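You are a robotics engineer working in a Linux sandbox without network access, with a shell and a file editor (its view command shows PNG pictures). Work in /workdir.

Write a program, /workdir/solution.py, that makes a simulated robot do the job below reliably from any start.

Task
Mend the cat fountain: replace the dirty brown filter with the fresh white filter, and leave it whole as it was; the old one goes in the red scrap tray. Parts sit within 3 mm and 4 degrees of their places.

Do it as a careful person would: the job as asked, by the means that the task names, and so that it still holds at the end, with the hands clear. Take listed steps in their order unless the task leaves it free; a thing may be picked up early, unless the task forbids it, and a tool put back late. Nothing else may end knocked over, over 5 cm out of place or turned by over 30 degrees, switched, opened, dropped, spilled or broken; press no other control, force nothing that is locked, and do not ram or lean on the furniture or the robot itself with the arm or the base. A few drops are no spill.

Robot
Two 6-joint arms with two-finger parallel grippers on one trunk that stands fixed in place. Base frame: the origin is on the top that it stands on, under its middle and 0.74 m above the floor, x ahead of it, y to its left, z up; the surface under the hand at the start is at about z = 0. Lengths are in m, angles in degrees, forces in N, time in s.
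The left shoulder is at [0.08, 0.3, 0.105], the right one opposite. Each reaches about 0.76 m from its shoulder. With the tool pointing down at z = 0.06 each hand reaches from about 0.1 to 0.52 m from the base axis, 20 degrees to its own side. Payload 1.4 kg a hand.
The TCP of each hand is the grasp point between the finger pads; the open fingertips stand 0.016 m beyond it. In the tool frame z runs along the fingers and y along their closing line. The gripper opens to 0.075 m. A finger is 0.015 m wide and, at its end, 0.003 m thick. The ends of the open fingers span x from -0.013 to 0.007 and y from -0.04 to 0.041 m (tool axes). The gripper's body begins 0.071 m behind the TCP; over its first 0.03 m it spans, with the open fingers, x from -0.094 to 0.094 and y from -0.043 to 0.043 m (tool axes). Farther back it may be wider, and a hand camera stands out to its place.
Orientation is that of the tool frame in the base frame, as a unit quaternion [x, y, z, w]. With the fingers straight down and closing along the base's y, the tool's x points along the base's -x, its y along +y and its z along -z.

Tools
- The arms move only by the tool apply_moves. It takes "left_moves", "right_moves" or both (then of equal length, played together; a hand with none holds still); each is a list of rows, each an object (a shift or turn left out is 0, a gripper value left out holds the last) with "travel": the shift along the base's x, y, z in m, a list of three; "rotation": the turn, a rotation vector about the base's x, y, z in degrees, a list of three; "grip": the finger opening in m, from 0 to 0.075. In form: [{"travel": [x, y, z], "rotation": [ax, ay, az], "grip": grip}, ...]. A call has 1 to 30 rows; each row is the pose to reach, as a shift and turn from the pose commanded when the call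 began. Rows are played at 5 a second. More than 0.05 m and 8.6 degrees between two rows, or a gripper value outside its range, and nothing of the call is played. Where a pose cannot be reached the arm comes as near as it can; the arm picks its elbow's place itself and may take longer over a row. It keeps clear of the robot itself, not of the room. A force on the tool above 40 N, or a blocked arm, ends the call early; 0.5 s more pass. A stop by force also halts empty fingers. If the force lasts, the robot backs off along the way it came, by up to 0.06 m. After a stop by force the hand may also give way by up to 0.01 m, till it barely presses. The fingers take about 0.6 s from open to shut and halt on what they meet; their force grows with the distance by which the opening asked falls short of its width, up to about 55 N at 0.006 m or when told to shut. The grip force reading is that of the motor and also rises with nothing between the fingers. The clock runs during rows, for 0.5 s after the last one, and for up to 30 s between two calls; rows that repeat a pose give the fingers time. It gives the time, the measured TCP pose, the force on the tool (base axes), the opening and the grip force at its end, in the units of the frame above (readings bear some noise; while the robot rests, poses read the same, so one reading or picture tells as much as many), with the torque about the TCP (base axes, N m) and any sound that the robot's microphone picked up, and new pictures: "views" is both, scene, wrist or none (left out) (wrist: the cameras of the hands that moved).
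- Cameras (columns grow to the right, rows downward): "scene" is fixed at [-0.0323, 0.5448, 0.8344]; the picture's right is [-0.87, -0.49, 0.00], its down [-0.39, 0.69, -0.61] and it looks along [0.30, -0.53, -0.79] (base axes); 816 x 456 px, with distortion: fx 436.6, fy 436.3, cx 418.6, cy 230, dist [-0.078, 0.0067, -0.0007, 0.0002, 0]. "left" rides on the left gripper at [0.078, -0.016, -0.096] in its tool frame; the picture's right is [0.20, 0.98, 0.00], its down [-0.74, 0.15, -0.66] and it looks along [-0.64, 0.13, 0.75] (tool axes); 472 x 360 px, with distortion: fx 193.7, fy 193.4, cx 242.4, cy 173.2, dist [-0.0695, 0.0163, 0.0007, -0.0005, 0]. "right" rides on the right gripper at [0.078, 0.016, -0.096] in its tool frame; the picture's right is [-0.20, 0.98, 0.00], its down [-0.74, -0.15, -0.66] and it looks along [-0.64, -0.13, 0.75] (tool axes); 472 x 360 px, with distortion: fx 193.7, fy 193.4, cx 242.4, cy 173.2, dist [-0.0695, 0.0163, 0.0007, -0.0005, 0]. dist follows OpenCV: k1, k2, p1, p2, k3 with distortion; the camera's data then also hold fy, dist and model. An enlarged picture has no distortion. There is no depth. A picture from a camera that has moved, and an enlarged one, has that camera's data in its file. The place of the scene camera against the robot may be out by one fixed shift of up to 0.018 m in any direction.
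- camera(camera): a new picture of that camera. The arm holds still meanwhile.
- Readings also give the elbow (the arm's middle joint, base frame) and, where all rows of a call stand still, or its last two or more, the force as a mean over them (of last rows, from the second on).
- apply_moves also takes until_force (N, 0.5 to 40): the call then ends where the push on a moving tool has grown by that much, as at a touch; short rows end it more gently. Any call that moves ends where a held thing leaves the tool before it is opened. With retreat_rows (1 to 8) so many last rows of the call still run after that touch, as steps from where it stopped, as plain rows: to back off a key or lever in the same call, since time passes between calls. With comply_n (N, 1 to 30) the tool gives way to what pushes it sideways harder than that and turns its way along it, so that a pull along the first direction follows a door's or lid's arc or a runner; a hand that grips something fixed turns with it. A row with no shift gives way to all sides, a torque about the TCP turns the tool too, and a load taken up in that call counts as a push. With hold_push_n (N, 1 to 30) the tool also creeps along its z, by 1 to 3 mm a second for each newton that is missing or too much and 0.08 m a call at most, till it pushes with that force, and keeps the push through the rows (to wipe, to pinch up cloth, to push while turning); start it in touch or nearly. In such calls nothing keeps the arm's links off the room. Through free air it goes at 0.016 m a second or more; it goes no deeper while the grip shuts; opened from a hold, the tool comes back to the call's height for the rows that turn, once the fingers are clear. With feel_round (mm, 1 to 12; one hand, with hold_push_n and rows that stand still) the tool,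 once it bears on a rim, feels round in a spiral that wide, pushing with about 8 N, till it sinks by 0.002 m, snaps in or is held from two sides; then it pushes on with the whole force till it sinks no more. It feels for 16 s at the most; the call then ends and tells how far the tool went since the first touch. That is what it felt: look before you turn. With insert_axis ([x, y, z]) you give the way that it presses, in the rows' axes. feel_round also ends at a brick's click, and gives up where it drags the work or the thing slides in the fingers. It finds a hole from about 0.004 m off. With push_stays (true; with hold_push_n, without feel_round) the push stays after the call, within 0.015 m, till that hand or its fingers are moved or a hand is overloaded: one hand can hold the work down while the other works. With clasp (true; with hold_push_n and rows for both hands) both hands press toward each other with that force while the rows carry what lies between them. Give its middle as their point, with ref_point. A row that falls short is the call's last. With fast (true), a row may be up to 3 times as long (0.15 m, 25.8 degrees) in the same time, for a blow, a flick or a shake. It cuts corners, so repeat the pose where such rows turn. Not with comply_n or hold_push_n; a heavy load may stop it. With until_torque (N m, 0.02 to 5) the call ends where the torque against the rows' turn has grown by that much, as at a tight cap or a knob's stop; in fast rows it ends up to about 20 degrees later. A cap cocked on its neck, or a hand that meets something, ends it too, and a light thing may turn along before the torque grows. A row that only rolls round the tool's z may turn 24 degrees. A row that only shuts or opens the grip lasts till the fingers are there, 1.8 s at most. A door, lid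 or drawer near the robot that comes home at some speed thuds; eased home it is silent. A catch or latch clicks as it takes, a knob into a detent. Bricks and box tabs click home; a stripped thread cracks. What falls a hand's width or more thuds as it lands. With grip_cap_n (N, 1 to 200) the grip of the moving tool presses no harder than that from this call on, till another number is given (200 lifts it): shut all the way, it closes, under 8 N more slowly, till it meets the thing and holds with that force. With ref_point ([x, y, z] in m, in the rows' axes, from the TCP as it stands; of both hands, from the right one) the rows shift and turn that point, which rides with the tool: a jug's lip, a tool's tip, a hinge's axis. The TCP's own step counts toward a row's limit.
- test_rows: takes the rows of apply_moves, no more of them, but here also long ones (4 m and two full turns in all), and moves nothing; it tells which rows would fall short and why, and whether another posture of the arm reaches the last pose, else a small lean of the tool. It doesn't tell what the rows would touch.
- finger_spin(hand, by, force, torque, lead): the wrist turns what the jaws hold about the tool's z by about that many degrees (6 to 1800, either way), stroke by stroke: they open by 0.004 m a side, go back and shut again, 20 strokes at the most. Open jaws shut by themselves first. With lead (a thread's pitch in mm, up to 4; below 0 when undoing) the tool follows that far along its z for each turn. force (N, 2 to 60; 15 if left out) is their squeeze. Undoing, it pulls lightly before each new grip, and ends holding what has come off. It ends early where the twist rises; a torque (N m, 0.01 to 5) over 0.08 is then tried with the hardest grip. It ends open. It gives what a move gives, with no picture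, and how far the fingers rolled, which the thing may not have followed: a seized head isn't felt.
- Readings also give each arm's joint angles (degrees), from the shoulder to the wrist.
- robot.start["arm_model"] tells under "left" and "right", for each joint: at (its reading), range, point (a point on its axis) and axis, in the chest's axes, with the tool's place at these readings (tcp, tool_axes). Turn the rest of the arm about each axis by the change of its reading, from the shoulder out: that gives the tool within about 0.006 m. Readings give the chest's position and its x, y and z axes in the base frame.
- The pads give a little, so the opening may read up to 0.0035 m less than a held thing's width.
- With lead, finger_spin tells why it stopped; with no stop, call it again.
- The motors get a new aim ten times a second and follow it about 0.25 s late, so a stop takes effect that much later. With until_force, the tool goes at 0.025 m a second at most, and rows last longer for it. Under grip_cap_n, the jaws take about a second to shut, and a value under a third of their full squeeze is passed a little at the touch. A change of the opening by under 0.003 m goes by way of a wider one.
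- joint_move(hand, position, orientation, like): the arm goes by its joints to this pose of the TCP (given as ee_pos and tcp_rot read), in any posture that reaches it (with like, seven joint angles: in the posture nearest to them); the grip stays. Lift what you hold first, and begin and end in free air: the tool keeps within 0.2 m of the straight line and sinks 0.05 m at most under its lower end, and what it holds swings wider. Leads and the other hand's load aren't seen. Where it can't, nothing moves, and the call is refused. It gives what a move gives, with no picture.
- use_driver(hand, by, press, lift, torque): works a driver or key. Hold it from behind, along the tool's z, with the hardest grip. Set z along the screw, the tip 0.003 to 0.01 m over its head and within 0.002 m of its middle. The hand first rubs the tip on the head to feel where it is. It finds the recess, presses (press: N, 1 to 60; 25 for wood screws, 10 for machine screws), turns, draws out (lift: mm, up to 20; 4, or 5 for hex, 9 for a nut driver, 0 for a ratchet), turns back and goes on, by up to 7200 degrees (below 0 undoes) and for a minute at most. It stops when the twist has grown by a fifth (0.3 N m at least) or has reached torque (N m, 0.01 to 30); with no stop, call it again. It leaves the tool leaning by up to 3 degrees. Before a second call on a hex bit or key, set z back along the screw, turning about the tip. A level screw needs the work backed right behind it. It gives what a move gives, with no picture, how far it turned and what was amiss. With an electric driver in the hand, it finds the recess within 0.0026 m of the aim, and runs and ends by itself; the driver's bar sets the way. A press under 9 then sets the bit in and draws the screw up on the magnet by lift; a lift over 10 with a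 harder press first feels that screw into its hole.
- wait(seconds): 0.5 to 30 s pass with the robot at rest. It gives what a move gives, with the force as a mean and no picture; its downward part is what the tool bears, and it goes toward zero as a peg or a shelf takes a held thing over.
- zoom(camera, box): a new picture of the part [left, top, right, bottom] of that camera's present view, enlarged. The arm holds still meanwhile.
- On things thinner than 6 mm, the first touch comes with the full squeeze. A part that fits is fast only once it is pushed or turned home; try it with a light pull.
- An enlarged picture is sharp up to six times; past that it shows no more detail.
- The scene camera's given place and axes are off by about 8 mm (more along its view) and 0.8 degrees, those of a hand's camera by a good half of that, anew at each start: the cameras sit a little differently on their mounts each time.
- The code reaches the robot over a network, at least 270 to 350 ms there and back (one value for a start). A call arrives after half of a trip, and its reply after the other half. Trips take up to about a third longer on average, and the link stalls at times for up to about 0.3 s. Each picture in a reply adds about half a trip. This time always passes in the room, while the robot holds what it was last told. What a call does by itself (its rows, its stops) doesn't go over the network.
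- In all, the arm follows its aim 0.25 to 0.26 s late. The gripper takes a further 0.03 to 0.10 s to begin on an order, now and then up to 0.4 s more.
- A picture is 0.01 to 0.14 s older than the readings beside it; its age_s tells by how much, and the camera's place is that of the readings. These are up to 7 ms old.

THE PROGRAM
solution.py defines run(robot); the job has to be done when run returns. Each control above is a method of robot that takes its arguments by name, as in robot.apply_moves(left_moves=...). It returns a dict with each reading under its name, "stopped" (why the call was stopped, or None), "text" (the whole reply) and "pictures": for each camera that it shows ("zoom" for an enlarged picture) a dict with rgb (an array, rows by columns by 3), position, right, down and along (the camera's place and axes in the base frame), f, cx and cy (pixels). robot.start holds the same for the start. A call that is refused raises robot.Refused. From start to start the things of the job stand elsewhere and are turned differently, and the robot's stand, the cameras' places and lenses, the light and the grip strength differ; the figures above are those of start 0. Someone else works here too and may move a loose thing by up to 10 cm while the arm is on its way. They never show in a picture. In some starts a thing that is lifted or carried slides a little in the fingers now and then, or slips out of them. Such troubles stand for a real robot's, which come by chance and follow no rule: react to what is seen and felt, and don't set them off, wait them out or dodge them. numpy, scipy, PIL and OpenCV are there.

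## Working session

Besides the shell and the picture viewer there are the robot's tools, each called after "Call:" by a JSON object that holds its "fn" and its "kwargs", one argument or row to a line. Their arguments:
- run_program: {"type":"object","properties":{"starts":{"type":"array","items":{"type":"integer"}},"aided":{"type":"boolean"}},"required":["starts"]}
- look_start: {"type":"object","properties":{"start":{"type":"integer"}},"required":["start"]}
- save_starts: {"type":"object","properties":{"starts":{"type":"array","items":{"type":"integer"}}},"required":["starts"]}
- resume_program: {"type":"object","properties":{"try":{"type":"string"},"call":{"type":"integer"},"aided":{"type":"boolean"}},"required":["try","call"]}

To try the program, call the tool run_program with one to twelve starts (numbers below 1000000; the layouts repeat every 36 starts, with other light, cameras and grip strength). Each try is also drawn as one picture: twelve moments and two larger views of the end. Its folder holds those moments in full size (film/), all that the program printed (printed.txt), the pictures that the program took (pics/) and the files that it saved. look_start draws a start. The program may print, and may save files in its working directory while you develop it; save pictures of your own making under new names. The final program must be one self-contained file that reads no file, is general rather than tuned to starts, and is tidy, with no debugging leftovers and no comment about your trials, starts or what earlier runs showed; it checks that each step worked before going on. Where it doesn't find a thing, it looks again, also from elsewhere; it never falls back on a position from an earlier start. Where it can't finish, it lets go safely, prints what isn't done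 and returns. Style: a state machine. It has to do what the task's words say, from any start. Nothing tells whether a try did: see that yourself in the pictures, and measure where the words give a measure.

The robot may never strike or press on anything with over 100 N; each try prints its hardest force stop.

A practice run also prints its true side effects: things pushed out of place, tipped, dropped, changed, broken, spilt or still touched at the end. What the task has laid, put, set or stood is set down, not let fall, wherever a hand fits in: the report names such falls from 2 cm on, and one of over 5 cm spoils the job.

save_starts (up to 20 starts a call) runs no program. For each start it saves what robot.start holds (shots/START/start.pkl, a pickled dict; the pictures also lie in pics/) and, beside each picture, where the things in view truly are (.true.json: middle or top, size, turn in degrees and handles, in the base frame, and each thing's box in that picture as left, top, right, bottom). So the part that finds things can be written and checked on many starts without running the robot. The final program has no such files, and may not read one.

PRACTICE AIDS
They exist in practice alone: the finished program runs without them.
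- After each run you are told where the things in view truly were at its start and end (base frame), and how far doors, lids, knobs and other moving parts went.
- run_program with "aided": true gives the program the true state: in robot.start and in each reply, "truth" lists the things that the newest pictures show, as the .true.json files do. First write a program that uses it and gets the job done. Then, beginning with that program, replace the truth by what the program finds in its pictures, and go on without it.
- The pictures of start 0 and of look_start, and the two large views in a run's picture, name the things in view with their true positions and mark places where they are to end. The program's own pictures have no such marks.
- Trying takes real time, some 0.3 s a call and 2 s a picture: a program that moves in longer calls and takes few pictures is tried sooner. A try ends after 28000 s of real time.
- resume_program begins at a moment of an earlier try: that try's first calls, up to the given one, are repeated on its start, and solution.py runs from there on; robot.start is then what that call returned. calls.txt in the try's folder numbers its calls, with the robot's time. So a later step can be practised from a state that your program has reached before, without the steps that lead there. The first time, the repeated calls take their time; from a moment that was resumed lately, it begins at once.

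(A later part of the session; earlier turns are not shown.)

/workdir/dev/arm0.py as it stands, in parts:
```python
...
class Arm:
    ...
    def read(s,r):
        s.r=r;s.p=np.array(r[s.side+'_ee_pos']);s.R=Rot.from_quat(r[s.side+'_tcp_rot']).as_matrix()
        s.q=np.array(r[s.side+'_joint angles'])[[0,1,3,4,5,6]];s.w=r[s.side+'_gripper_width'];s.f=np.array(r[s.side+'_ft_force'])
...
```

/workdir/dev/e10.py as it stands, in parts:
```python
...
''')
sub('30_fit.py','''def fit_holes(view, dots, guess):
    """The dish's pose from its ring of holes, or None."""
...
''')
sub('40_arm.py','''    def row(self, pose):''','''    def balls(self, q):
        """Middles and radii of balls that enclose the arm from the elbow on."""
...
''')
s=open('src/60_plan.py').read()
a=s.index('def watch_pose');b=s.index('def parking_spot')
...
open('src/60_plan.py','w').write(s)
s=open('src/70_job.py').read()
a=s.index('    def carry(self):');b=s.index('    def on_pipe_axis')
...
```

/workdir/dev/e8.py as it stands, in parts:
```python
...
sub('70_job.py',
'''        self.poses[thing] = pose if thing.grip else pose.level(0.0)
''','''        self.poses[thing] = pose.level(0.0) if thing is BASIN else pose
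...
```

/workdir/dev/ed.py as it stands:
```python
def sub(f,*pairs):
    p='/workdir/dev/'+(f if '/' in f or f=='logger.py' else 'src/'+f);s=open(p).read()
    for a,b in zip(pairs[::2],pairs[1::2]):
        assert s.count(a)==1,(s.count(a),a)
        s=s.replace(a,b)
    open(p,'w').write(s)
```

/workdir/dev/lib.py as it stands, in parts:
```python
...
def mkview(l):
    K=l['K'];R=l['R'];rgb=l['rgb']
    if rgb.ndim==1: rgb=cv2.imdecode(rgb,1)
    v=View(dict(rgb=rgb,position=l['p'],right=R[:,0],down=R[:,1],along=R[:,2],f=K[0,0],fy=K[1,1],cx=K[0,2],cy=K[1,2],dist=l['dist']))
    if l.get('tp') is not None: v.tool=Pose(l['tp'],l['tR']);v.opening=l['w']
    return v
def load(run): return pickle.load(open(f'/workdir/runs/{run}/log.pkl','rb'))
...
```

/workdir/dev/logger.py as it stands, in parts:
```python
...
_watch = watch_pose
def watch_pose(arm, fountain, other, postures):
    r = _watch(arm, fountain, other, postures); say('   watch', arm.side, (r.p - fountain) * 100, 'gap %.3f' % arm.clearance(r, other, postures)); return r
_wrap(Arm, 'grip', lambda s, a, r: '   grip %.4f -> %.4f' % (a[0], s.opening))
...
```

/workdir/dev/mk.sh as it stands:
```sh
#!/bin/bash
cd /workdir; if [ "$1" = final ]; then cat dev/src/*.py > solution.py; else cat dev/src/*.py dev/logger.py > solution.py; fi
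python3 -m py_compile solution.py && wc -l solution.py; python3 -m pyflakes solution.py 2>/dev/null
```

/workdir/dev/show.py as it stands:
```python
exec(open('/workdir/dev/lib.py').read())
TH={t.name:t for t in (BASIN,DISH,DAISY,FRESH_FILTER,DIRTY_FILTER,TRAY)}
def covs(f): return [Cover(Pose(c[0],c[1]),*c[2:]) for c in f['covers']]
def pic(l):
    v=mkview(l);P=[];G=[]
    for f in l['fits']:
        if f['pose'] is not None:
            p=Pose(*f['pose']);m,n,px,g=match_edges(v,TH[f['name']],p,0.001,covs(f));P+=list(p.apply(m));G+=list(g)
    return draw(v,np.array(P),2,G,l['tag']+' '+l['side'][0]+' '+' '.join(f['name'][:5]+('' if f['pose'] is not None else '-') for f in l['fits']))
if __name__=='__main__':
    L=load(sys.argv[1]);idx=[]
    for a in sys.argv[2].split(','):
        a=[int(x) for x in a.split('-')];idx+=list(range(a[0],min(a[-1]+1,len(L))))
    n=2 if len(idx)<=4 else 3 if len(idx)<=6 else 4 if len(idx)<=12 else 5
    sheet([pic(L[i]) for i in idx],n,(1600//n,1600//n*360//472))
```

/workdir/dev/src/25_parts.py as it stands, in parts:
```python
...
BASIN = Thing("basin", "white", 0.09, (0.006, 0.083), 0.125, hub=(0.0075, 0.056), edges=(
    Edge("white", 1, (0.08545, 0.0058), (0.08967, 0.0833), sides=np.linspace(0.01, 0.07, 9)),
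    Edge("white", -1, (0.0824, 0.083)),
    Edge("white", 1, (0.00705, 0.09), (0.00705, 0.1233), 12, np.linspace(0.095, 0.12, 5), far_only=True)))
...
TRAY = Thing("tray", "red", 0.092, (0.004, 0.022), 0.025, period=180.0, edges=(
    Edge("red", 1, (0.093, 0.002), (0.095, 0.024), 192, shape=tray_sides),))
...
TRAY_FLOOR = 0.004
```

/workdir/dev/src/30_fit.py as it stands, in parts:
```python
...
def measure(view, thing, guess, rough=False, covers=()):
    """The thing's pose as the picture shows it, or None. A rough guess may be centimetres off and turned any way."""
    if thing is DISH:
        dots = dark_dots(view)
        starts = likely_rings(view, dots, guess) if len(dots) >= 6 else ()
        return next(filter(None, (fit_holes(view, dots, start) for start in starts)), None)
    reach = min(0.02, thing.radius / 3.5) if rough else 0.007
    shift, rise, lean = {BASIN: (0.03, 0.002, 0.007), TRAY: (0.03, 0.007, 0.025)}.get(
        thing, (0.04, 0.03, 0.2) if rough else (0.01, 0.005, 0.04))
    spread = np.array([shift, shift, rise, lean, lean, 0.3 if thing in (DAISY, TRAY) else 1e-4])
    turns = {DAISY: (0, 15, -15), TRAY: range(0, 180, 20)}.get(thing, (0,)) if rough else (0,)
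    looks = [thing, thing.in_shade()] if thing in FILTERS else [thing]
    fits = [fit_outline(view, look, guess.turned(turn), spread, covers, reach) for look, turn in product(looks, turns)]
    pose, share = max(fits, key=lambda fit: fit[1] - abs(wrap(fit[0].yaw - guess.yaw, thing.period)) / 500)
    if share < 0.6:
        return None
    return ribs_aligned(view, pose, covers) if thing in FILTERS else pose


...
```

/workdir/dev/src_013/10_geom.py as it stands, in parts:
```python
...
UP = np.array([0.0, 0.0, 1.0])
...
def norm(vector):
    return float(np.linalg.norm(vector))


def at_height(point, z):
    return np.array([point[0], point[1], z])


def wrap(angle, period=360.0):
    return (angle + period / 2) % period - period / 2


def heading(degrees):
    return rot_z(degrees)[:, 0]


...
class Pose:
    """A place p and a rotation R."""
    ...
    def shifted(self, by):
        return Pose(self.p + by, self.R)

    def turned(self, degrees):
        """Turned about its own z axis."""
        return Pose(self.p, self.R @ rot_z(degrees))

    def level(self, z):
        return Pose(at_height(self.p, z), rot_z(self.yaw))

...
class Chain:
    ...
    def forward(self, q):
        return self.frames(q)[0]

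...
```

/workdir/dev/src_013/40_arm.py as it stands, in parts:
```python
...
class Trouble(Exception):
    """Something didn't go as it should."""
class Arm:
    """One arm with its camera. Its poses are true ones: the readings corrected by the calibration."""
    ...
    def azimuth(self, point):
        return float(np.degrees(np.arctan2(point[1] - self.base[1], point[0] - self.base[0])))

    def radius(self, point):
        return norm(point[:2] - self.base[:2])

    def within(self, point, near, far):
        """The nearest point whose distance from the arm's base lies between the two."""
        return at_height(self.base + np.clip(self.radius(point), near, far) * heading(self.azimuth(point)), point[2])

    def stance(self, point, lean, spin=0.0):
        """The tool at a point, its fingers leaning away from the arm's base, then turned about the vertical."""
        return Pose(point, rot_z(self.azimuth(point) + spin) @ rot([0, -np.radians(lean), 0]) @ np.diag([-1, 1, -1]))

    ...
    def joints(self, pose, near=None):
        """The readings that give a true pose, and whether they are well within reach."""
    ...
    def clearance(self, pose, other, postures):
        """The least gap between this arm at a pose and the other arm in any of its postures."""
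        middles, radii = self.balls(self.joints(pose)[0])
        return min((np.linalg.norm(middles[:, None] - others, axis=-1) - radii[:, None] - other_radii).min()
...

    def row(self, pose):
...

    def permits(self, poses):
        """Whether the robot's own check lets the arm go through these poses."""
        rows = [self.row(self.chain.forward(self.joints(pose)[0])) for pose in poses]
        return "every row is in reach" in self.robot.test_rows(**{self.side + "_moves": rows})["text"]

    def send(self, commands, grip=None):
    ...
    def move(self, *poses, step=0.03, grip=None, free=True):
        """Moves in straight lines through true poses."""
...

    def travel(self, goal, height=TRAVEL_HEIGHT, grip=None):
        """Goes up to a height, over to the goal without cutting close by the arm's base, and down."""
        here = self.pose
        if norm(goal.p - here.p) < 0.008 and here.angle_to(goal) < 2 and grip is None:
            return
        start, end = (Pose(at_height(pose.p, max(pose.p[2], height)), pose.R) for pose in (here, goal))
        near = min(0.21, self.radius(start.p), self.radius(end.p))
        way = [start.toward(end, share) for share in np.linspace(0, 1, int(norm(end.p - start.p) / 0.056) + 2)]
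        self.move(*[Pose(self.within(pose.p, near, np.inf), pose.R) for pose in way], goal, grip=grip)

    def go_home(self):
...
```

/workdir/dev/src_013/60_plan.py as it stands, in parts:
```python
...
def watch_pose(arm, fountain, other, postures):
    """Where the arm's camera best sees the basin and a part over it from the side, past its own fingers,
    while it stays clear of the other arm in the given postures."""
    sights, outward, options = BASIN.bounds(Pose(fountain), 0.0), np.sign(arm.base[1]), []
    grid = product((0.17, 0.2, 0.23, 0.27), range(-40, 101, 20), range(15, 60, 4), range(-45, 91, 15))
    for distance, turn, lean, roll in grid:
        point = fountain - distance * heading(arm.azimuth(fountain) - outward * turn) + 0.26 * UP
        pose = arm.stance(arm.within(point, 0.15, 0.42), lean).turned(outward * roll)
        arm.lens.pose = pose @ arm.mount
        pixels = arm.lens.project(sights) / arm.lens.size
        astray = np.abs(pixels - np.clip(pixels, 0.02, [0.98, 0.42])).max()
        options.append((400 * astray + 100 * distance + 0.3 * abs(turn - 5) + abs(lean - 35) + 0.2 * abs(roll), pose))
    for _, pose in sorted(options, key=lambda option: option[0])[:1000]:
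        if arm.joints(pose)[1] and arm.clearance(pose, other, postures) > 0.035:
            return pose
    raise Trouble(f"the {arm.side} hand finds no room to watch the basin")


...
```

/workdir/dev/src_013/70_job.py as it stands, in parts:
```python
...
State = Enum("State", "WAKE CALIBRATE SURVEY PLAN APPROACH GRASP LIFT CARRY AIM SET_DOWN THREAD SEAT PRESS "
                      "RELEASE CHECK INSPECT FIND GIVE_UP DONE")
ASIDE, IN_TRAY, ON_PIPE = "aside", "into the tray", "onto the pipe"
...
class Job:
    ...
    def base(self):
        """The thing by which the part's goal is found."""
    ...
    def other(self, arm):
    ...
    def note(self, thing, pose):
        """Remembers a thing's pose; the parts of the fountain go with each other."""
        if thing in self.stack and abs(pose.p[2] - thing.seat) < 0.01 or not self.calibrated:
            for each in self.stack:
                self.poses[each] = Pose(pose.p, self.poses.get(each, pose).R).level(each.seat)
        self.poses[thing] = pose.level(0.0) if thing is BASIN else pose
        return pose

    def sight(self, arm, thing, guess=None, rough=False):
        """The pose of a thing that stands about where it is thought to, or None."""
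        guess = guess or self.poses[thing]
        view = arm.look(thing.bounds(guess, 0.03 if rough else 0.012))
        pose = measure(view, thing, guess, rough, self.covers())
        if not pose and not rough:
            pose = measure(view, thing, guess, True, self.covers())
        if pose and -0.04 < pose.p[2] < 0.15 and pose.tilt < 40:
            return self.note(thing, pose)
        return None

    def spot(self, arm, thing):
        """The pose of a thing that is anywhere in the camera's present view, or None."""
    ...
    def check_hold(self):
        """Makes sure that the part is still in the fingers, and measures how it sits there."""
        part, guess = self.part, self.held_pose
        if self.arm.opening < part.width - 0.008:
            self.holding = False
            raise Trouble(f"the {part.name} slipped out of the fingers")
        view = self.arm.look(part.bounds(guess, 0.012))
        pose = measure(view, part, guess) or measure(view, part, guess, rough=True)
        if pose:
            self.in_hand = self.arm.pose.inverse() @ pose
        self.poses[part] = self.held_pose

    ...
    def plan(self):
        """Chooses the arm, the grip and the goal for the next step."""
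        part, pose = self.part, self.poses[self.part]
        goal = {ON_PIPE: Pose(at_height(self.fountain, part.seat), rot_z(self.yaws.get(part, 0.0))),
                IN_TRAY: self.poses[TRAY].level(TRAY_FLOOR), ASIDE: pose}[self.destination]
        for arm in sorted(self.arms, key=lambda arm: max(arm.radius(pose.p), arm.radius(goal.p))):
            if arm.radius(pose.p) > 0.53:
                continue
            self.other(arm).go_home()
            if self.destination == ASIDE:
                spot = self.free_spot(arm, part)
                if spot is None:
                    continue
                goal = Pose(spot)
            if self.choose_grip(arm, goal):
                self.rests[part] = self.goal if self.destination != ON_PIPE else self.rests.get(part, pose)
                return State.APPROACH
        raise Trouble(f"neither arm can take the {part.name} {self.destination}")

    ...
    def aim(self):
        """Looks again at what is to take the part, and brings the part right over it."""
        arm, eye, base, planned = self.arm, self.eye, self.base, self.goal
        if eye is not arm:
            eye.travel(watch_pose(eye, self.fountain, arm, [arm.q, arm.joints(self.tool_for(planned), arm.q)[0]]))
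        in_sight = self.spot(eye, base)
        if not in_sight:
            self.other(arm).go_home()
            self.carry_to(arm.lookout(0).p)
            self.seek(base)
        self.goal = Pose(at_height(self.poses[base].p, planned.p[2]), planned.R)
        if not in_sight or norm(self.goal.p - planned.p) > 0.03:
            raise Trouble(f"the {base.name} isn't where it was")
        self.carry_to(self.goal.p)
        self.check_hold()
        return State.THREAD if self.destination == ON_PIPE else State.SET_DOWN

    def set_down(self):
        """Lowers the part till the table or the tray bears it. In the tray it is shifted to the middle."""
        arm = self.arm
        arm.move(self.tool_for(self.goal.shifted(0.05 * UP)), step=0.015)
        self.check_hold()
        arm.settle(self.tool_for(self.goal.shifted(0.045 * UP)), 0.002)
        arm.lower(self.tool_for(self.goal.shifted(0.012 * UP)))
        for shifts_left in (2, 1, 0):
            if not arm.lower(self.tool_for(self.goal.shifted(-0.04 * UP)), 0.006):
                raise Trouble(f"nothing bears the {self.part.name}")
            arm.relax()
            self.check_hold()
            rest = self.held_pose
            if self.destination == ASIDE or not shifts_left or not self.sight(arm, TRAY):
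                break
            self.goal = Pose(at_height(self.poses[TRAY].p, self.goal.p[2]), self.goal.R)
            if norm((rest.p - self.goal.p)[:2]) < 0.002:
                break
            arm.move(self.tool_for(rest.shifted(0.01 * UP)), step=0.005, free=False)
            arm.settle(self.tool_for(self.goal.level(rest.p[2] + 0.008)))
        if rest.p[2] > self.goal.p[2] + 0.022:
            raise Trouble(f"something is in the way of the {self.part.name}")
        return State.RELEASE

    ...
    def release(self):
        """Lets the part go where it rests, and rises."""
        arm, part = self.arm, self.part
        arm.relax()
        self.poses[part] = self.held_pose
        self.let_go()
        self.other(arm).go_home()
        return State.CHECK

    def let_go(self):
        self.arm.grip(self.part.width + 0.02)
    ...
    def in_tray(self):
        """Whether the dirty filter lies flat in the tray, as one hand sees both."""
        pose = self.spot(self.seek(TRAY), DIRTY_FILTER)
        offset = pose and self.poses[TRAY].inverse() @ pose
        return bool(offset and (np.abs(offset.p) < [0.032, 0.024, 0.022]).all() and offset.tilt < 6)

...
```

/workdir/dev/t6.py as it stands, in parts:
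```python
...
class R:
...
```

View /workdir/dev/b.jpg

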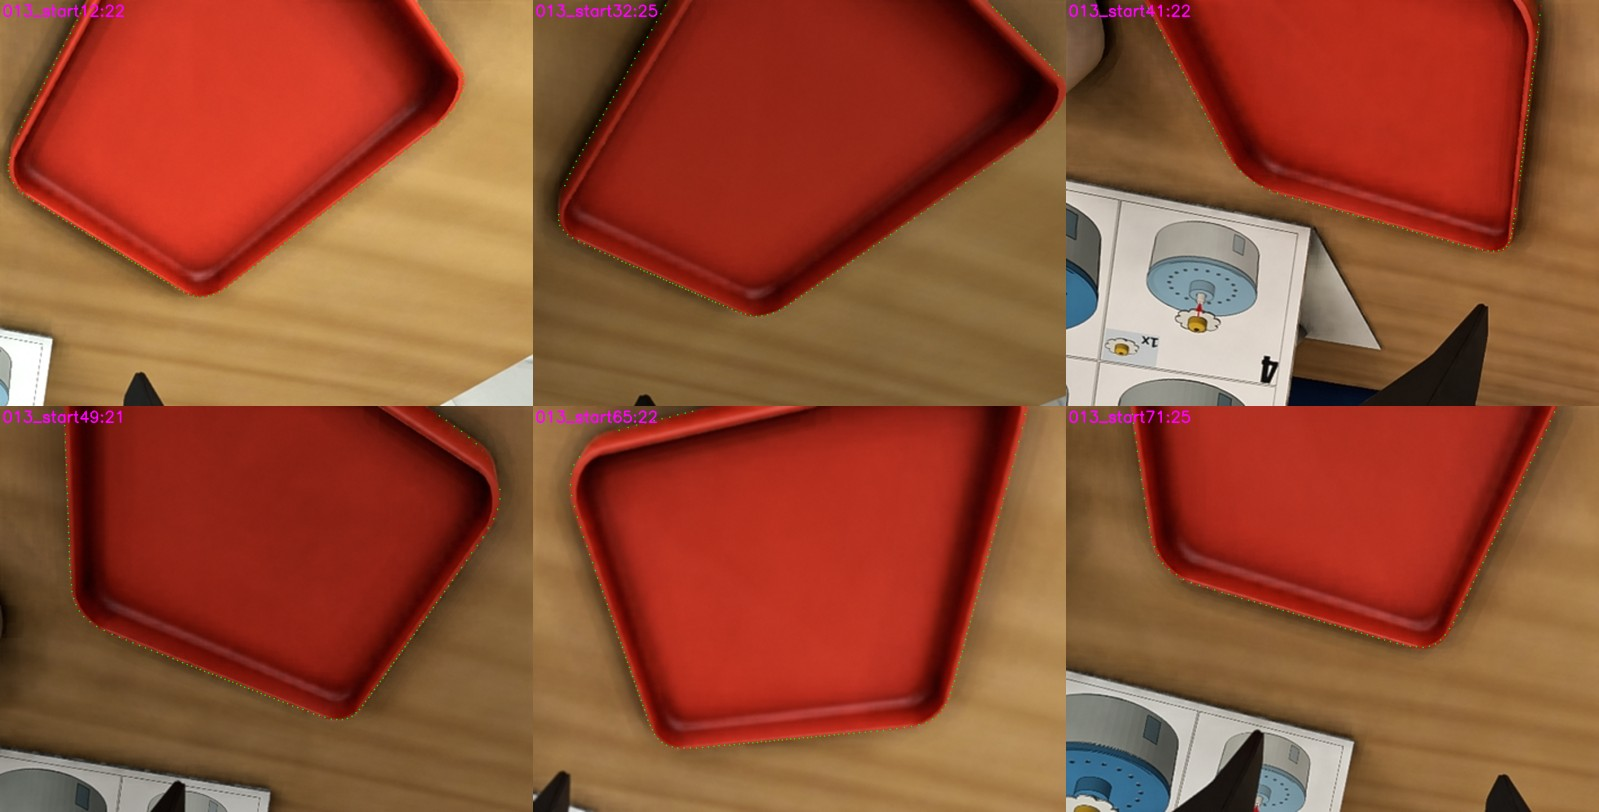

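View /workdir/dev/a.jpg

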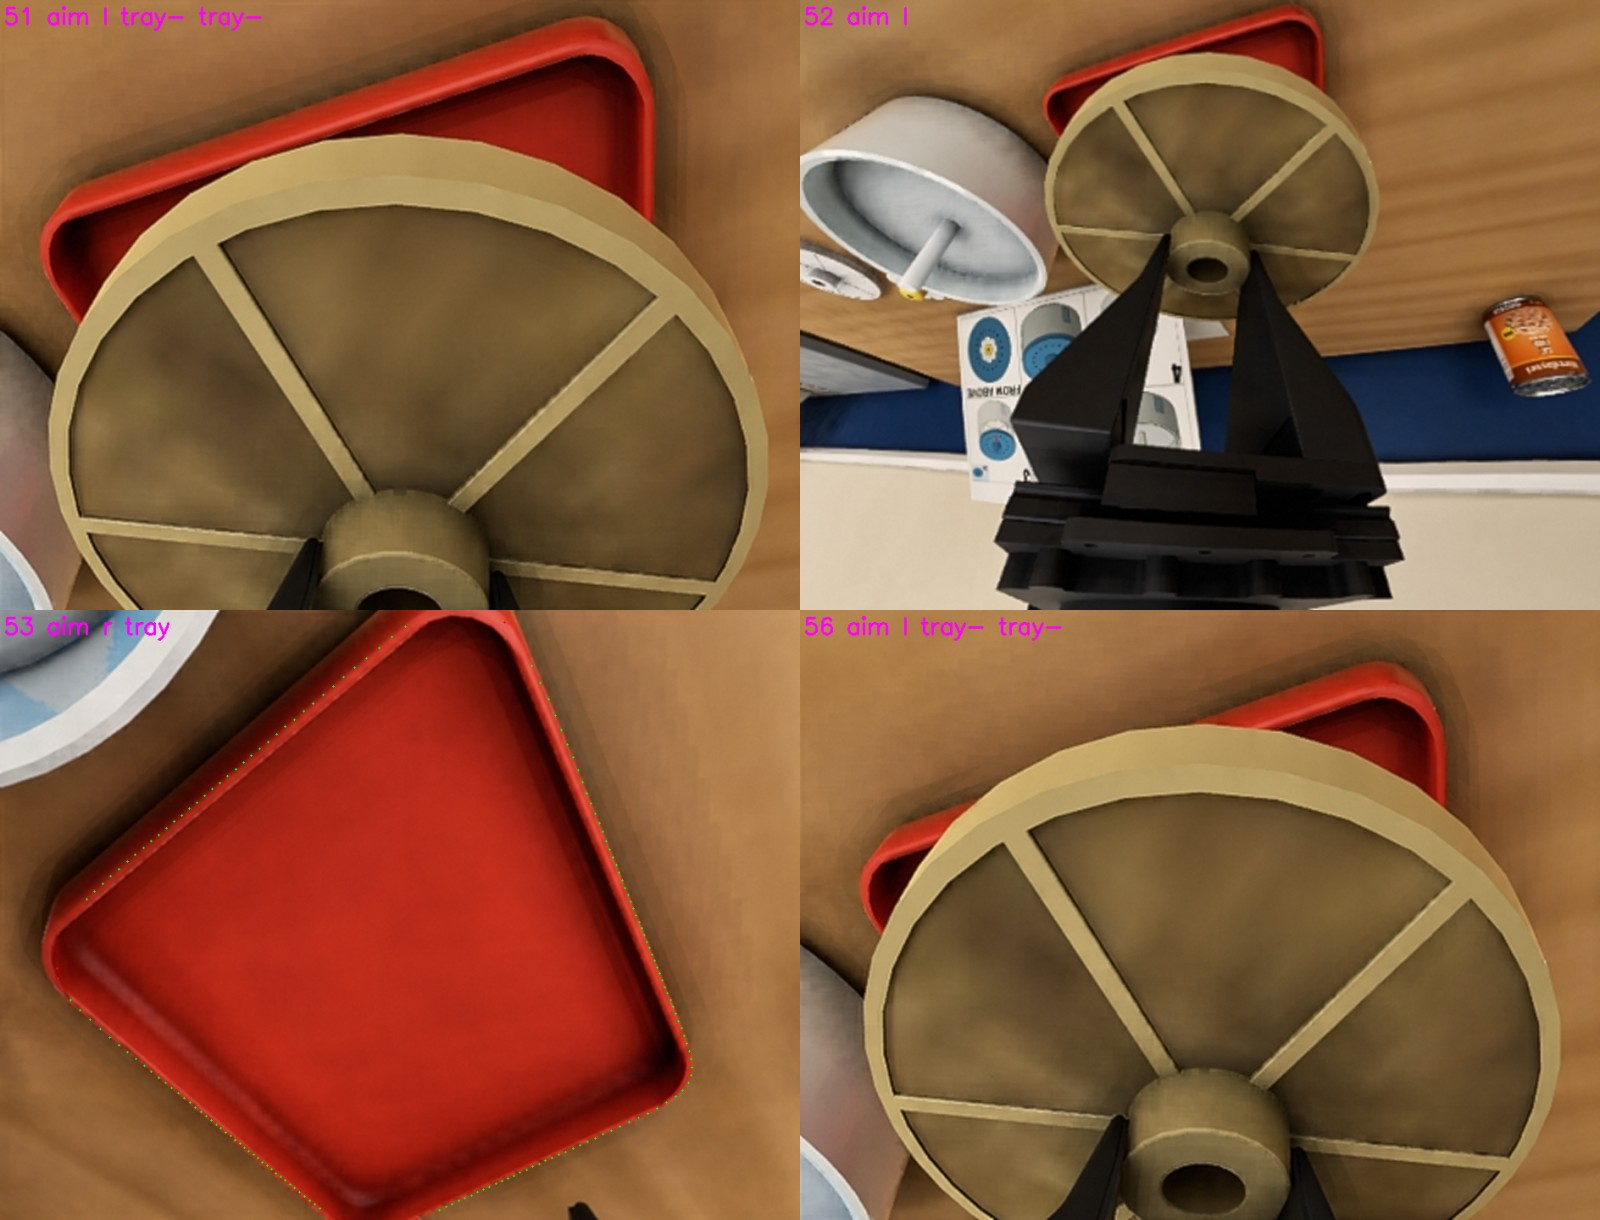

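```bash
cd /workdir/dev && cat > p.py <<'EOF'
from ed import sub
sub('30_fit.py',
'''    pose, share = max(fits, key=lambda fit: fit[1] - abs(wrap(fit[0].yaw - guess.yaw, thing.period)) / 500)
''','''    # Three sides of the tray also fit a tray that lies crosswise, but at a wrong height.
    pose, share = max(fits, key=lambda fit: fit[1] - 10 * (thing is TRAY) * abs(fit[0].p[2] - guess.p[2]))
''')
sub('40_arm.py',
'''    def permits(self, poses):
        """Whether the robot's own check lets the arm go through these poses."""
        rows = [self.row(self.chain.forward(self.joints(pose)[0])) for pose in poses]
        return "every row is in reach" in self.robot.test_rows(**{self.side + "_moves": rows})["text"]
''','''    def permits(self, poses, other=None, postures=()):
        """Whether the robot's own check lets the arm go through these poses, and the other through its postures."""
        moves = {arm.side + "_moves": [arm.row(arm.chain.forward(q)) for q in path]
                 for arm, path in ((self, [self.joints(pose)[0] for pose in poses]), (other, postures)) if path}
        return "every row is in reach" in self.robot.test_rows(**moves)["text"]
''',
'''    def travel(self, goal,''','''    def raised(self, pose, height):
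        """The pose at that height at least, drawn in toward the base if the arm is too short for it."""
        point = at_height(pose.p, max(pose.p[2], height))
        poses = [Pose(self.within(point, 0.0, self.radius(point) - pull), pose.R) for pull in np.arange(0, 0.08, 0.005)]
        return next((each for each in poses if self.joints(each)[0][2] > 20), poses[-1])

    def travel(self, goal,''',
'''        start, end = (Pose(at_height(pose.p, max(pose.p[2], height)), pose.R) for pose in (here, goal))
''','''        start, end = self.raised(here, height), self.raised(goal, height)
''')
sub('60_plan.py',
'''    for _, pose in sorted(options, key=lambda option: option[0])[:1000]:
        if arm.joints(pose)[1] and arm.clearance(pose, other, postures) > 0.035:
            return pose
''','''    least_gap = 0.035
    for _, pose in sorted(options, key=lambda option: option[0])[:1000]:
        gap = arm.clearance(pose, other, postures) if arm.joints(pose)[1] else 0.0
        if gap > least_gap:
            if arm.permits([pose.shifted([0.0, -0.012 * outward, 0.0])] * len(postures), other, postures):
                return pose
            least_gap = gap + 0.004
''')
sub('70_job.py',
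'''        if pose and -0.04 < pose.p[2] < 0.15 and pose.tilt < 40:
            return self.note(thing, pose)
        return None
''','''        return self.note(thing, pose) if pose and self.could_rest(thing, pose) else None

    def could_rest(self, thing, pose):
        """Whether the thing can stand like this. A loose part that is level and high up has to be on the pipe."""
        if thing not in self.stack and pose.p[2] > 0.04 and pose.tilt < 10:
            return norm((pose.p - self.fountain)[:2]) < 0.015
        return -0.04 < pose.p[2] < 0.15 and pose.tilt < 40
''',
'''        in_sight = self.spot(eye, base)
''','''        in_sight = self.sight(eye, base)
''',
'''        self.goal = Pose(at_height(self.poses[base].p, planned.p[2]), planned.R)
        if not in_sight or norm(self.goal.p - planned.p) > 0.03:
            raise Trouble(f"the {base.name} isn't where it was")
''','''        self.goal = Pose(at_height(self.poses[base].p, planned.p[2]), planned.R)
        if base is TRAY:
            self.goal = self.goal.turned(arm.azimuth(self.goal.p) - arm.azimuth(planned.p))
        elif not in_sight or norm(self.goal.p - planned.p) > 0.03:
            raise Trouble(f"the {base.name} isn't where it was")
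''',
'''            if self.destination == ASIDE or not shifts_left or not self.sight(arm, TRAY):
                break
            self.goal = Pose(at_height(self.poses[TRAY].p, self.goal.p[2]), self.goal.R)
            if norm((rest.p - self.goal.p)[:2]) < 0.002:
                break
''','''            if self.destination == ASIDE:
                break
            if not self.sight(arm, TRAY, Pose(rest.p - TRAY_FLOOR * UP, self.poses[TRAY].R), rough=True):
                raise Trouble("the tray isn't under the filter")
            self.goal = Pose(at_height(self.poses[TRAY].p, self.goal.p[2]), self.goal.R)
            if norm((rest.p - self.goal.p)[:2]) < 0.002 or not shifts_left:
                break
''',
'''        self.let_go()
        self.other(arm).go_home()
        return State.CHECK
''','''        self.let_go()
        arm.move(arm.raised(arm.pose, arm.pose.p[2] + 0.035), step=0.01)
        self.other(arm).go_home()
        return State.CHECK
''',
'''        self.holding = False
        self.arm.move(self.arm.pose.shifted(0.035 * UP), step=0.01)
''','''        self.holding = False
''')
EOF
python3 p.py && cat > t17.py <<'EOF'
exec(open('/workdir/dev/t6.py').read().split("if __name__")[0])
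st=pickle.load(open('/workdir/shots/1/start.pkl','rb'));a=Arm(R(st),'left')
print(a.chain.limits.T)
for r in (0.44,0.46,0.48,0.5,0.52,0.54,0.58):
    p=a.stance(a.base+r*heading(20)+0.03*UP,19)
    print(r,[(round(a.radius(a.raised(p,h).p),3),a.joints(a.raised(p,h))[0][2].round(), a.joints(Pose(at_height(p.p,h),p.R))[0][2].round()) for h in (0.03,0.065,0.19)])
EOF
python3 t17.py
```

```text
[[-148.  -88.    2.  -88.    2. -118.]
 [ 173.  118.  175.   88.  178.  118.]]
0.44 [(0.44, np.float64(86.0), np.float64(86.0)), (0.44, np.float64(80.0), np.float64(80.0)), (0.44, np.float64(39.0), np.float64(39.0))]
0.46 [(0.46, np.float64(78.0), np.float64(78.0)), (0.46, np.float64(72.0), np.float64(72.0)), (0.46, np.float64(20.0), np.float64(20.0))]
0.48 [(0.48, np.float64(70.0), np.float64(70.0)), (0.48, np.float64(63.0), np.float64(63.0)), (0.48, np.float64(20.0), np.float64(20.0))]
0.5 [(0.5, np.float64(61.0), np.float64(61.0)), (0.5, np.float64(53.0), np.float64(53.0)), (0.48, np.float64(20.0), np.float64(20.0))]
0.52 [(0.52, np.float64(49.0), np.float64(49.0)), (0.52, np.float64(38.0), np.float64(38.0)), (0.51, np.float64(20.0), np.float64(20.0))]
0.54 [(0.54, np.float64(30.0), np.float64(30.0)), (0.54, np.float64(25.0), np.float64(25.0)), (0.505, np.float64(20.0), np.float64(20.0))]
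0.58 [(0.58, np.float64(29.0), np.float64(29.0)), (0.58, np.float64(26.0), np.float64(26.0)), (0.56, np.float64(20.0), np.float64(20.0))]
```

```bash
cd /workdir/dev && cat > p.py <<'EOF'
from ed import sub
sub('40_arm.py',
'''np.arange(0, 0.08, 0.005)]
        return next((each for each in poses if self.joints(each)[0][2] > 20), poses[-1])''',
'''np.arange(0, 0.1, 0.01)]
        return next((each for each in poses if self.joints(each)[1]), poses[0])''')
EOF
python3 p.py && python3 t17.py | sed 's/np.float64//g' && cat > t18.py <<'EOF'
# tray-only re-measure
__name__='x';exec(open('/workdir/dev/show.py').read())
for r in sorted(glob.glob('/workdir/runs/01[23]*')):
    run=os.path.basename(r)
    for i,l in enumerate(load(run)):
        t=l['truth'].get('red scrap tray')
        for f in l['fits']:
            if f['name']!='tray' or not f['rough'] or not t: continue
            p=measure(mkview(l),TRAY,Pose(*f['guess']),True,covs(f))
            if p and abs(wrap(p.yaw-t['yaw'],180))>10: print(run,i,l['tag'],'WRONG',p.p*1e3,p.yaw,t['yaw'])
EOF
python3 t18.py; ./mk.sh
```

```text
[[-148.  -88.    2.  -88.    2. -118.]
 [ 173.  118.  175.   88.  178.  118.]]
0.44 [(0.44, (86.0), (86.0)), (0.44, (80.0), (80.0)), (0.43, (46.0), (39.0))]
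0.46 [(0.46, (78.0), (78.0)), (0.46, (72.0), (72.0)), (0.43, (46.0), (20.0))]
0.48 [(0.48, (70.0), (70.0)), (0.48, (63.0), (63.0)), (0.43, (46.0), (20.0))]
0.5 [(0.5, (61.0), (61.0)), (0.5, (53.0), (53.0)), (0.43, (46.0), (20.0))]
0.52 [(0.52, (49.0), (49.0)), (0.52, (38.0), (38.0)), (0.43, (46.0), (20.0))]
0.54 [(0.54, (30.0), (30.0)), (0.52, (38.0), (25.0)), (0.54, (20.0), (20.0))]
0.58 [(0.54, (30.0), (29.0)), (0.52, (38.0), (26.0)), (0.58, (20.0), (20.0))]
012_start32 55 55 carry WRONG [220.3 424.8  30.4] -3.338745542147526 -100.0
013_start69 53 53 aim WRONG [236.5 251.3  21.2] -165.66098747094773 -74.0
1495 solution.py
```

```bash
cd /workdir/dev && cat > p.py <<'EOF'
from ed import sub
sub('70_job.py',
'''pose.level(0.0) if thing is BASIN else pose''','''pose if thing.grip else pose.level(0.0)''',
'''        in_sight = self.sight(eye, base)
        if not in_sight:
''','''        pose = self.sight(eye, base)
        in_place = pose and norm((pose.p - planned.p)[:2]) < 0.025
        if not in_place:
''',
'''        elif not in_sight or norm(self.goal.p - planned.p) > 0.03:
''','''        elif not in_place:
''',
'''(np.abs(offset.p) < [0.032, 0.024, 0.022]).all()''','''(np.abs(offset.p[:2]) < [0.032, 0.024]).all()''')
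sub('logger.py','''def watch_pose(arm, fountain, other, postures):
    r =''','''def watch_pose(arm, fountain, other, postures):
    r =''')
EOF
python3 p.py && ./mk.sh
```

```text
1496 solution.py
```

Call:
{"fn": "run_program", "kwargs": {
  "starts": [12,31,32,41,56,71,5,25,28,42],
  "aided": true
}}

```text
start 12: the program ran to its end; ended at 526 s after 301 calls; force stops 0; side effects: none; picture: runs/014_start12/film.png
truly, at the start (base frame, m): fountain basin middle [0.2, 0.092, 0.063], turned -119.0 degrees; fresh white filter middle [0.168, -0.152, 0.013], turned 149.0 degrees; blue fountain dish middle [0.2, 0.092, 0.095], turned -119.0 degrees; daisy spout middle [0.2, 0.092, 0.13], turned -119.0 degrees; scrap tray top [0.251, 0.393, 0.004], turned -112.0 degrees; red scrap tray middle [0.251, 0.393, 0.013], turned -112.0 degrees; leaflet middle [0.535, 0.126, 0.133], turned -93.0 degrees
truly, at the end (base frame, m): fountain basin middle [0.2, 0.092, 0.063], turned -119.0 degrees; fresh white filter middle [0.169, -0.151, 0.013], turned 147.0 degrees; blue fountain dish middle [0.177, 0.654, 0.015], turned 16.0 degrees; daisy spout middle [0.326, 0.566, 0.018], turned -11.0 degrees; dirty brown filter middle [0.25, 0.395, 0.017], turned -31.0 degrees; scrap tray top [0.251, 0.394, 0.004], turned -112.0 degrees; red scrap tray middle [0.251, 0.394, 0.013], turned -112.0 degrees; leaflet middle [0.535, 0.126, 0.133], turned -93.0 degrees
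AIM: the left hand finds no room to watch the basin
AIM: the left hand finds no room to watch the basin
AIM: the left hand finds no room to watch the basin
AIM: the left hand finds no room to watch the basin
AIM: the left hand finds no room to watch the basin
AIM: the left hand finds no room to watch the basin
AIM: the left hand finds no room to watch the basin
AIM: the left hand finds no room to watch the basin
Not done: fresh filter onto the pipe; dish onto the pipe; daisy onto the pipe

start 31: the program ran to its end; ended at 600 s after 378 calls; force stops 0; side effects: none; picture: runs/014_start31/film.png
truly, at the start (base frame, m): fountain basin middle [0.374, 0.211, 0.063], turned -120.0 degrees; fresh white filter middle [0.208, 0.078, 0.013], turned -139.0 degrees; blue fountain dish middle [0.374, 0.211, 0.095], turned -120.0 degrees; daisy spout middle [0.374, 0.211, 0.13], turned -120.0 degrees; scrap tray top [0.518, 0.462, 0.004], turned -158.0 degrees; red scrap tray middle [0.518, 0.462, 0.013], turned -158.0 degrees; leaflet middle [0.677, 0.094, 0.133], turned -148.0 degrees
truly, at the end (base frame, m): fountain basin middle [0.374, 0.211, 0.063], turned -120.0 degrees; blue fountain dish middle [0.373, 0.211, 0.095], turned -120.0 degrees; daisy spout middle [0.374, 0.211, 0.13], turned -120.0 degrees; dirty brown filter middle [0.528, 0.466, 0.017], turned -83.0 degrees; scrap tray top [0.519, 0.462, 0.004], turned -158.0 degrees; red scrap tray middle [0.519, 0.462, 0.013], turned -158.0 degrees
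The fountain is whole, with the fresh filter in it; the dirty one lies in the tray.

start 32: the program ran to its end; ended at 616 s after 390 calls; force stops 0; side effects: none; picture: runs/014_start32/film.png
truly, at the start (base frame, m): fountain basin middle [0.356, 0.193, 0.063], turned -84.0 degrees; fresh white filter middle [0.132, 0.12, 0.013], turned -115.0 degrees; blue fountain dish middle [0.356, 0.193, 0.095], turned -84.0 degrees; daisy spout middle [0.356, 0.193, 0.13], turned -84.0 degrees; scrap tray top [0.237, 0.442, 0.004], turned -100.0 degrees; red scrap tray middle [0.237, 0.442, 0.013], turned -100.0 degrees; leaflet middle [0.613, 0.109, 0.133], turned -90.0 degrees
truly, at the end (base frame, m): fountain basin middle [0.356, 0.193, 0.063], turned -84.0 degrees; blue fountain dish middle [0.355, 0.193, 0.095], turned -84.0 degrees; daisy spout middle [0.356, 0.193, 0.13], turned -84.0 degrees; dirty brown filter middle [0.238, 0.445, 0.017], turned -30.0 degrees; scrap tray top [0.237, 0.442, 0.004], turned -100.0 degrees; red scrap tray middle [0.237, 0.442, 0.013], turned -100.0 degrees; leaflet middle [0.613, 0.109, 0.133], turned -90.0 degrees
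The fountain is whole, with the fresh filter in it; the dirty one lies in the tray.

start 41: the program ran to its end; ended at 624 s after 405 calls; force stops 0; side effects: none; picture: runs/014_start41/film.png
truly, at the start (base frame, m): fountain basin middle [0.255, -0.065, 0.063], turned -85.0 degrees; fresh white filter middle [0.285, -0.424, 0.013], turned 66.0 degrees; blue fountain dish middle [0.255, -0.065, 0.095], turned -85.0 degrees; daisy spout middle [0.255, -0.065, 0.13], turned -85.0 degrees; scrap tray top [0.296, 0.152, 0.004], turned -95.0 degrees; leaflet middle [0.526, -0.139, 0.133], turned -88.0 degrees; red scrap tray middle [0.296, 0.152, 0.013], turned -95.0 degrees; can of pet food middle [0.65, 0.48, 0.055], turned -82.0 degrees
truly, at the end (base frame, m): fountain basin middle [0.255, -0.065, 0.063], turned -85.0 degrees; blue fountain dish middle [0.255, -0.065, 0.095], turned -85.0 degrees; daisy spout middle [0.255, -0.065, 0.13], turned -84.0 degrees; dirty brown filter middle [0.296, 0.152, 0.017], turned -57.0 degrees; scrap tray top [0.296, 0.152, 0.004], turned -95.0 degrees; red scrap tray middle [0.296, 0.152, 0.013], turned -95.0 degrees; leaflet middle [0.526, -0.139, 0.133], turned -88.0 degrees
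The fountain is whole, with the fresh filter in it; the dirty one lies in the tray.

start 56: the program ran to its end; ended at 641 s after 400 calls; force stops 0; side effects: none; picture: runs/014_start56/film.png
truly, at the start (base frame, m): fountain basin middle [0.318, -0.077, 0.063], turned -107.0 degrees; fresh white filter middle [0.333, -0.327, 0.013], turned -39.0 degrees; blue fountain dish middle [0.318, -0.077, 0.095], turned -107.0 degrees; daisy spout middle [0.318, -0.077, 0.13], turned -107.0 degrees; scrap tray top [0.329, 0.294, 0.004], turned -90.0 degrees; red scrap tray middle [0.329, 0.294, 0.013], turned -90.0 degrees; leaflet middle [0.607, 0.063, 0.133], turned -92.0 degrees; can of pet food middle [0.65, 0.58, 0.055], turned -82.0 degrees
truly, at the end (base frame, m): fountain basin middle [0.318, -0.077, 0.063], turned -107.0 degrees; blue fountain dish middle [0.318, -0.077, 0.095], turned -107.0 degrees; daisy spout middle [0.318, -0.077, 0.13], turned -107.0 degrees; dirty brown filter middle [0.33, 0.296, 0.017], turned -52.0 degrees; scrap tray top [0.329, 0.294, 0.004], turned -90.0 degrees; red scrap tray middle [0.329, 0.294, 0.013], turned -90.0 degrees
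GRASP: the fresh filter has moved
The fountain is whole, with the fresh filter in it; the dirty one lies in the tray.

start 71: the program ran to its end; ended at 1279 s after 906 calls; force stops 0; side effects: none; picture: runs/014_start71/film.png
truly, at the start (base frame, m): fountain basin middle [0.238, 0.007, 0.063], turned -97.0 degrees; fresh white filter middle [0.241, -0.275, 0.013], turned 66.0 degrees; blue fountain dish middle [0.238, 0.007, 0.095], turned -97.0 degrees; daisy spout middle [0.238, 0.007, 0.13], turned -97.0 degrees; scrap tray top [0.243, 0.252, 0.004], turned -97.0 degrees; red scrap tray middle [0.243, 0.252, 0.013], turned -97.0 degrees; leaflet middle [0.527, 0.064, 0.133], turned -98.0 degrees; can of pet food middle [0.65, 0.58, 0.055], turned -82.0 degrees
truly, at the end (base frame, m): fountain basin middle [0.238, 0.007, 0.063], turned -97.0 degrees; blue fountain dish middle [0.237, 0.008, 0.095], turned -97.0 degrees; daisy spout middle [0.238, 0.007, 0.13], turned -96.0 degrees; dirty brown filter middle [0.242, 0.255, 0.017], turned -39.0 degrees; scrap tray top [0.243, 0.252, 0.004], turned -97.0 degrees; red scrap tray middle [0.243, 0.252, 0.013], turned -97.0 degrees; leaflet middle [0.527, 0.064, 0.133], turned -98.0 degrees
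GRASP: the fresh filter has moved
THREAD: the fresh filter doesn't go onto the pipe
THREAD: the fresh filter doesn't go onto the pipe
THREAD: the fresh filter doesn't go onto the pipe
GRASP: the hand met something over the dish
GRASP: the hand met something over the daisy
The fountain is whole, with the fresh filter in it; the dirty one lies in the tray.

start 5: the program ran to its end; ended at 581 s after 371 calls; force stops 0; side effects: none; picture: runs/014_start5/film.png
truly, at the start (base frame, m): fountain basin middle [0.255, -0.065, 0.063], turned -85.0 degrees; fresh white filter middle [0.285, -0.424, 0.013], turned 66.0 degrees; blue fountain dish middle [0.255, -0.065, 0.095], turned -85.0 degrees; daisy spout middle [0.255, -0.065, 0.13], turned -85.0 degrees; scrap tray top [0.296, 0.152, 0.004], turned -95.0 degrees; leaflet middle [0.526, -0.139, 0.133], turned -88.0 degrees; red scrap tray middle [0.296, 0.152, 0.013], turned -95.0 degrees
truly, at the end (base frame, m): fountain basin middle [0.255, -0.065, 0.063], turned -85.0 degrees; blue fountain dish middle [0.254, -0.066, 0.095], turned -85.0 degrees; daisy spout middle [0.255, -0.065, 0.13], turned -85.0 degrees; dirty brown filter middle [0.296, 0.152, 0.017], turned -57.0 degrees; scrap tray top [0.296, 0.152, 0.004], turned -95.0 degrees; red scrap tray middle [0.296, 0.152, 0.013], turned -95.0 degrees; leaflet middle [0.526, -0.139, 0.133], turned -88.0 degrees
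The fountain is whole, with the fresh filter in it; the dirty one lies in the tray.

start 25: the program ran to its end; ended at 706 s after 401 calls; force stops 0; side effects: none; picture: runs/014_start25/film.png
truly, at the start (base frame, m): fountain basin middle [0.232, -0.036, 0.063], turned -121.0 degrees; fresh white filter middle [0.233, -0.311, 0.013], turned 73.0 degrees; blue fountain dish middle [0.232, -0.036, 0.095], turned -121.0 degrees; daisy spout middle [0.232, -0.036, 0.13], turned -121.0 degrees; scrap tray top [0.289, 0.228, 0.004], turned -117.0 degrees; red scrap tray middle [0.289, 0.228, 0.013], turned -117.0 degrees; leaflet middle [0.482, -0.131, 0.133], turned -94.0 degrees; can of pet food middle [0.55, 0.58, 0.055], turned -82.0 degrees
truly, at the end (base frame, m): fountain basin middle [0.232, -0.036, 0.063], turned -121.0 degrees; fresh white filter middle [0.233, -0.311, 0.013], turned 73.0 degrees; blue fountain dish middle [0.232, -0.036, 0.095], turned -121.0 degrees; daisy spout middle [0.195, -0.341, 0.03], turned 173.0 degrees; scrap tray top [0.289, 0.228, 0.004], turned -117.0 degrees; red scrap tray middle [0.289, 0.228, 0.013], turned -117.0 degrees; leaflet middle [0.482, -0.131, 0.133], turned -94.0 degrees; can of pet food middle [0.55, 0.58, 0.055], turned -82.0 degrees
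CARRY: the right arm was stopped (stopped in row 30 (right hand): the held thing left the tool; the commanded pose is now the measured one)
LIFT: the daisy slipped out of the fingers
FIND: the daisy is nowhere to be seen
FIND: the daisy is nowhere to be seen
FIND: the daisy is nowhere to be seen
FIND: the daisy is nowhere to be seen
FIND: the daisy is nowhere to be seen
FIND: the daisy is nowhere to be seen
Not done: daisy aside; dish aside; dirty filter into the tray; fresh filter onto the pipe; dish onto the pipe; daisy onto the pipe

start 28: the program ran to its end; ended at 451 s after 233 calls; force stops 0; side effects: none; picture: runs/014_start28/film.png
truly, at the start (base frame, m): fountain basin middle [0.245, 0.063, 0.063], turned -82.0 degrees; fresh white filter middle [0.228, -0.143, 0.013], turned -12.0 degrees; blue fountain dish middle [0.245, 0.063, 0.095], turned -82.0 degrees; daisy spout middle [0.245, 0.063, 0.13], turned -82.0 degrees; scrap tray top [0.283, 0.281, 0.004], turned -87.0 degrees; red scrap tray middle [0.283, 0.281, 0.013], turned -87.0 degrees; leaflet middle [0.539, 0.157, 0.133], turned -97.0 degrees; can of pet food middle [0.65, 0.63, 0.055], turned -82.0 degrees
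truly, at the end (base frame, m): fountain basin middle [0.245, 0.063, 0.063], turned -82.0 degrees; fresh white filter middle [0.228, -0.143, 0.013], turned -12.0 degrees; blue fountain dish middle [0.251, 0.518, 0.015], turned 14.0 degrees; daisy spout middle [0.064, 0.585, 0.018], turned 42.0 degrees; dirty brown filter middle [0.245, 0.063, 0.069], turned -82.0 degrees; scrap tray top [0.283, 0.281, 0.004], turned -87.0 degrees; red scrap tray middle [0.283, 0.281, 0.013], turned -87.0 degrees; leaflet middle [0.539, 0.157, 0.133], turned -97.0 degrees
CARRY: the dish slipped out of the fingers
PLAN: neither arm can take the dish aside
PLAN: neither arm can take the dish aside
PLAN: neither arm can take the dish aside
PLAN: neither arm can take the dish aside
PLAN: neither arm can take the dish aside
PLAN: neither arm can take the dish aside
PLAN: neither arm can take the dish aside
Not done: dish aside; dirty filter into the tray; fresh filter onto the pipe; dish onto the pipe; daisy onto the pipe

start 42: the program ran to its end; ended at 819 s after 540 calls; force stops 0; side effects: none; picture: runs/014_start42/film.png
truly, at the start (base frame, m): fountain basin middle [0.238, -0.059, 0.063], turned -70.0 degrees; fresh white filter middle [0.28, -0.316, 0.013], turned 145.0 degrees; blue fountain dish middle [0.238, -0.059, 0.095], turned -70.0 degrees; daisy spout middle [0.238, -0.059, 0.13], turned -70.0 degrees; scrap tray top [0.272, 0.274, 0.004], turned -115.0 degrees; red scrap tray middle [0.272, 0.274, 0.013], turned -115.0 degrees; leaflet middle [0.552, 0.117, 0.133], turned -80.0 degrees; can of pet food middle [0.65, 0.58, 0.055], turned -82.0 degrees
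truly, at the end (base frame, m): fountain basin middle [0.238, -0.059, 0.063], turned -70.0 degrees; blue fountain dish middle [0.237, -0.06, 0.095], turned -50.0 degrees; daisy spout middle [0.238, -0.059, 0.13], turned -70.0 degrees; dirty brown filter middle [0.272, 0.276, 0.017], turned -13.0 degrees; scrap tray top [0.272, 0.274, 0.004], turned -115.0 degrees; red scrap tray middle [0.272, 0.274, 0.013], turned -115.0 degrees; leaflet middle [0.552, 0.117, 0.133], turned -80.0 degrees
LIFT: the right arm was stopped (stopped in row 10 (right hand): the held thing left the tool; the commanded pose is now the measured one)
LIFT: the dish slipped out of the fingers
CARRY: the right arm was stopped (stopped in row 13 (right hand): the held thing left the tool; the commanded pose is now the measured one)
LIFT: the dish slipped out of the fingers
GRASP: the daisy has moved
CARRY: the right arm was stopped (stopped in row 1 (right hand): the held thing left the tool; the commanded pose is now the measured one)
LIFT: the daisy slipped out of the fingers
The fountain is whole, with the fresh filter in it; the dirty one lies in the tray.
```

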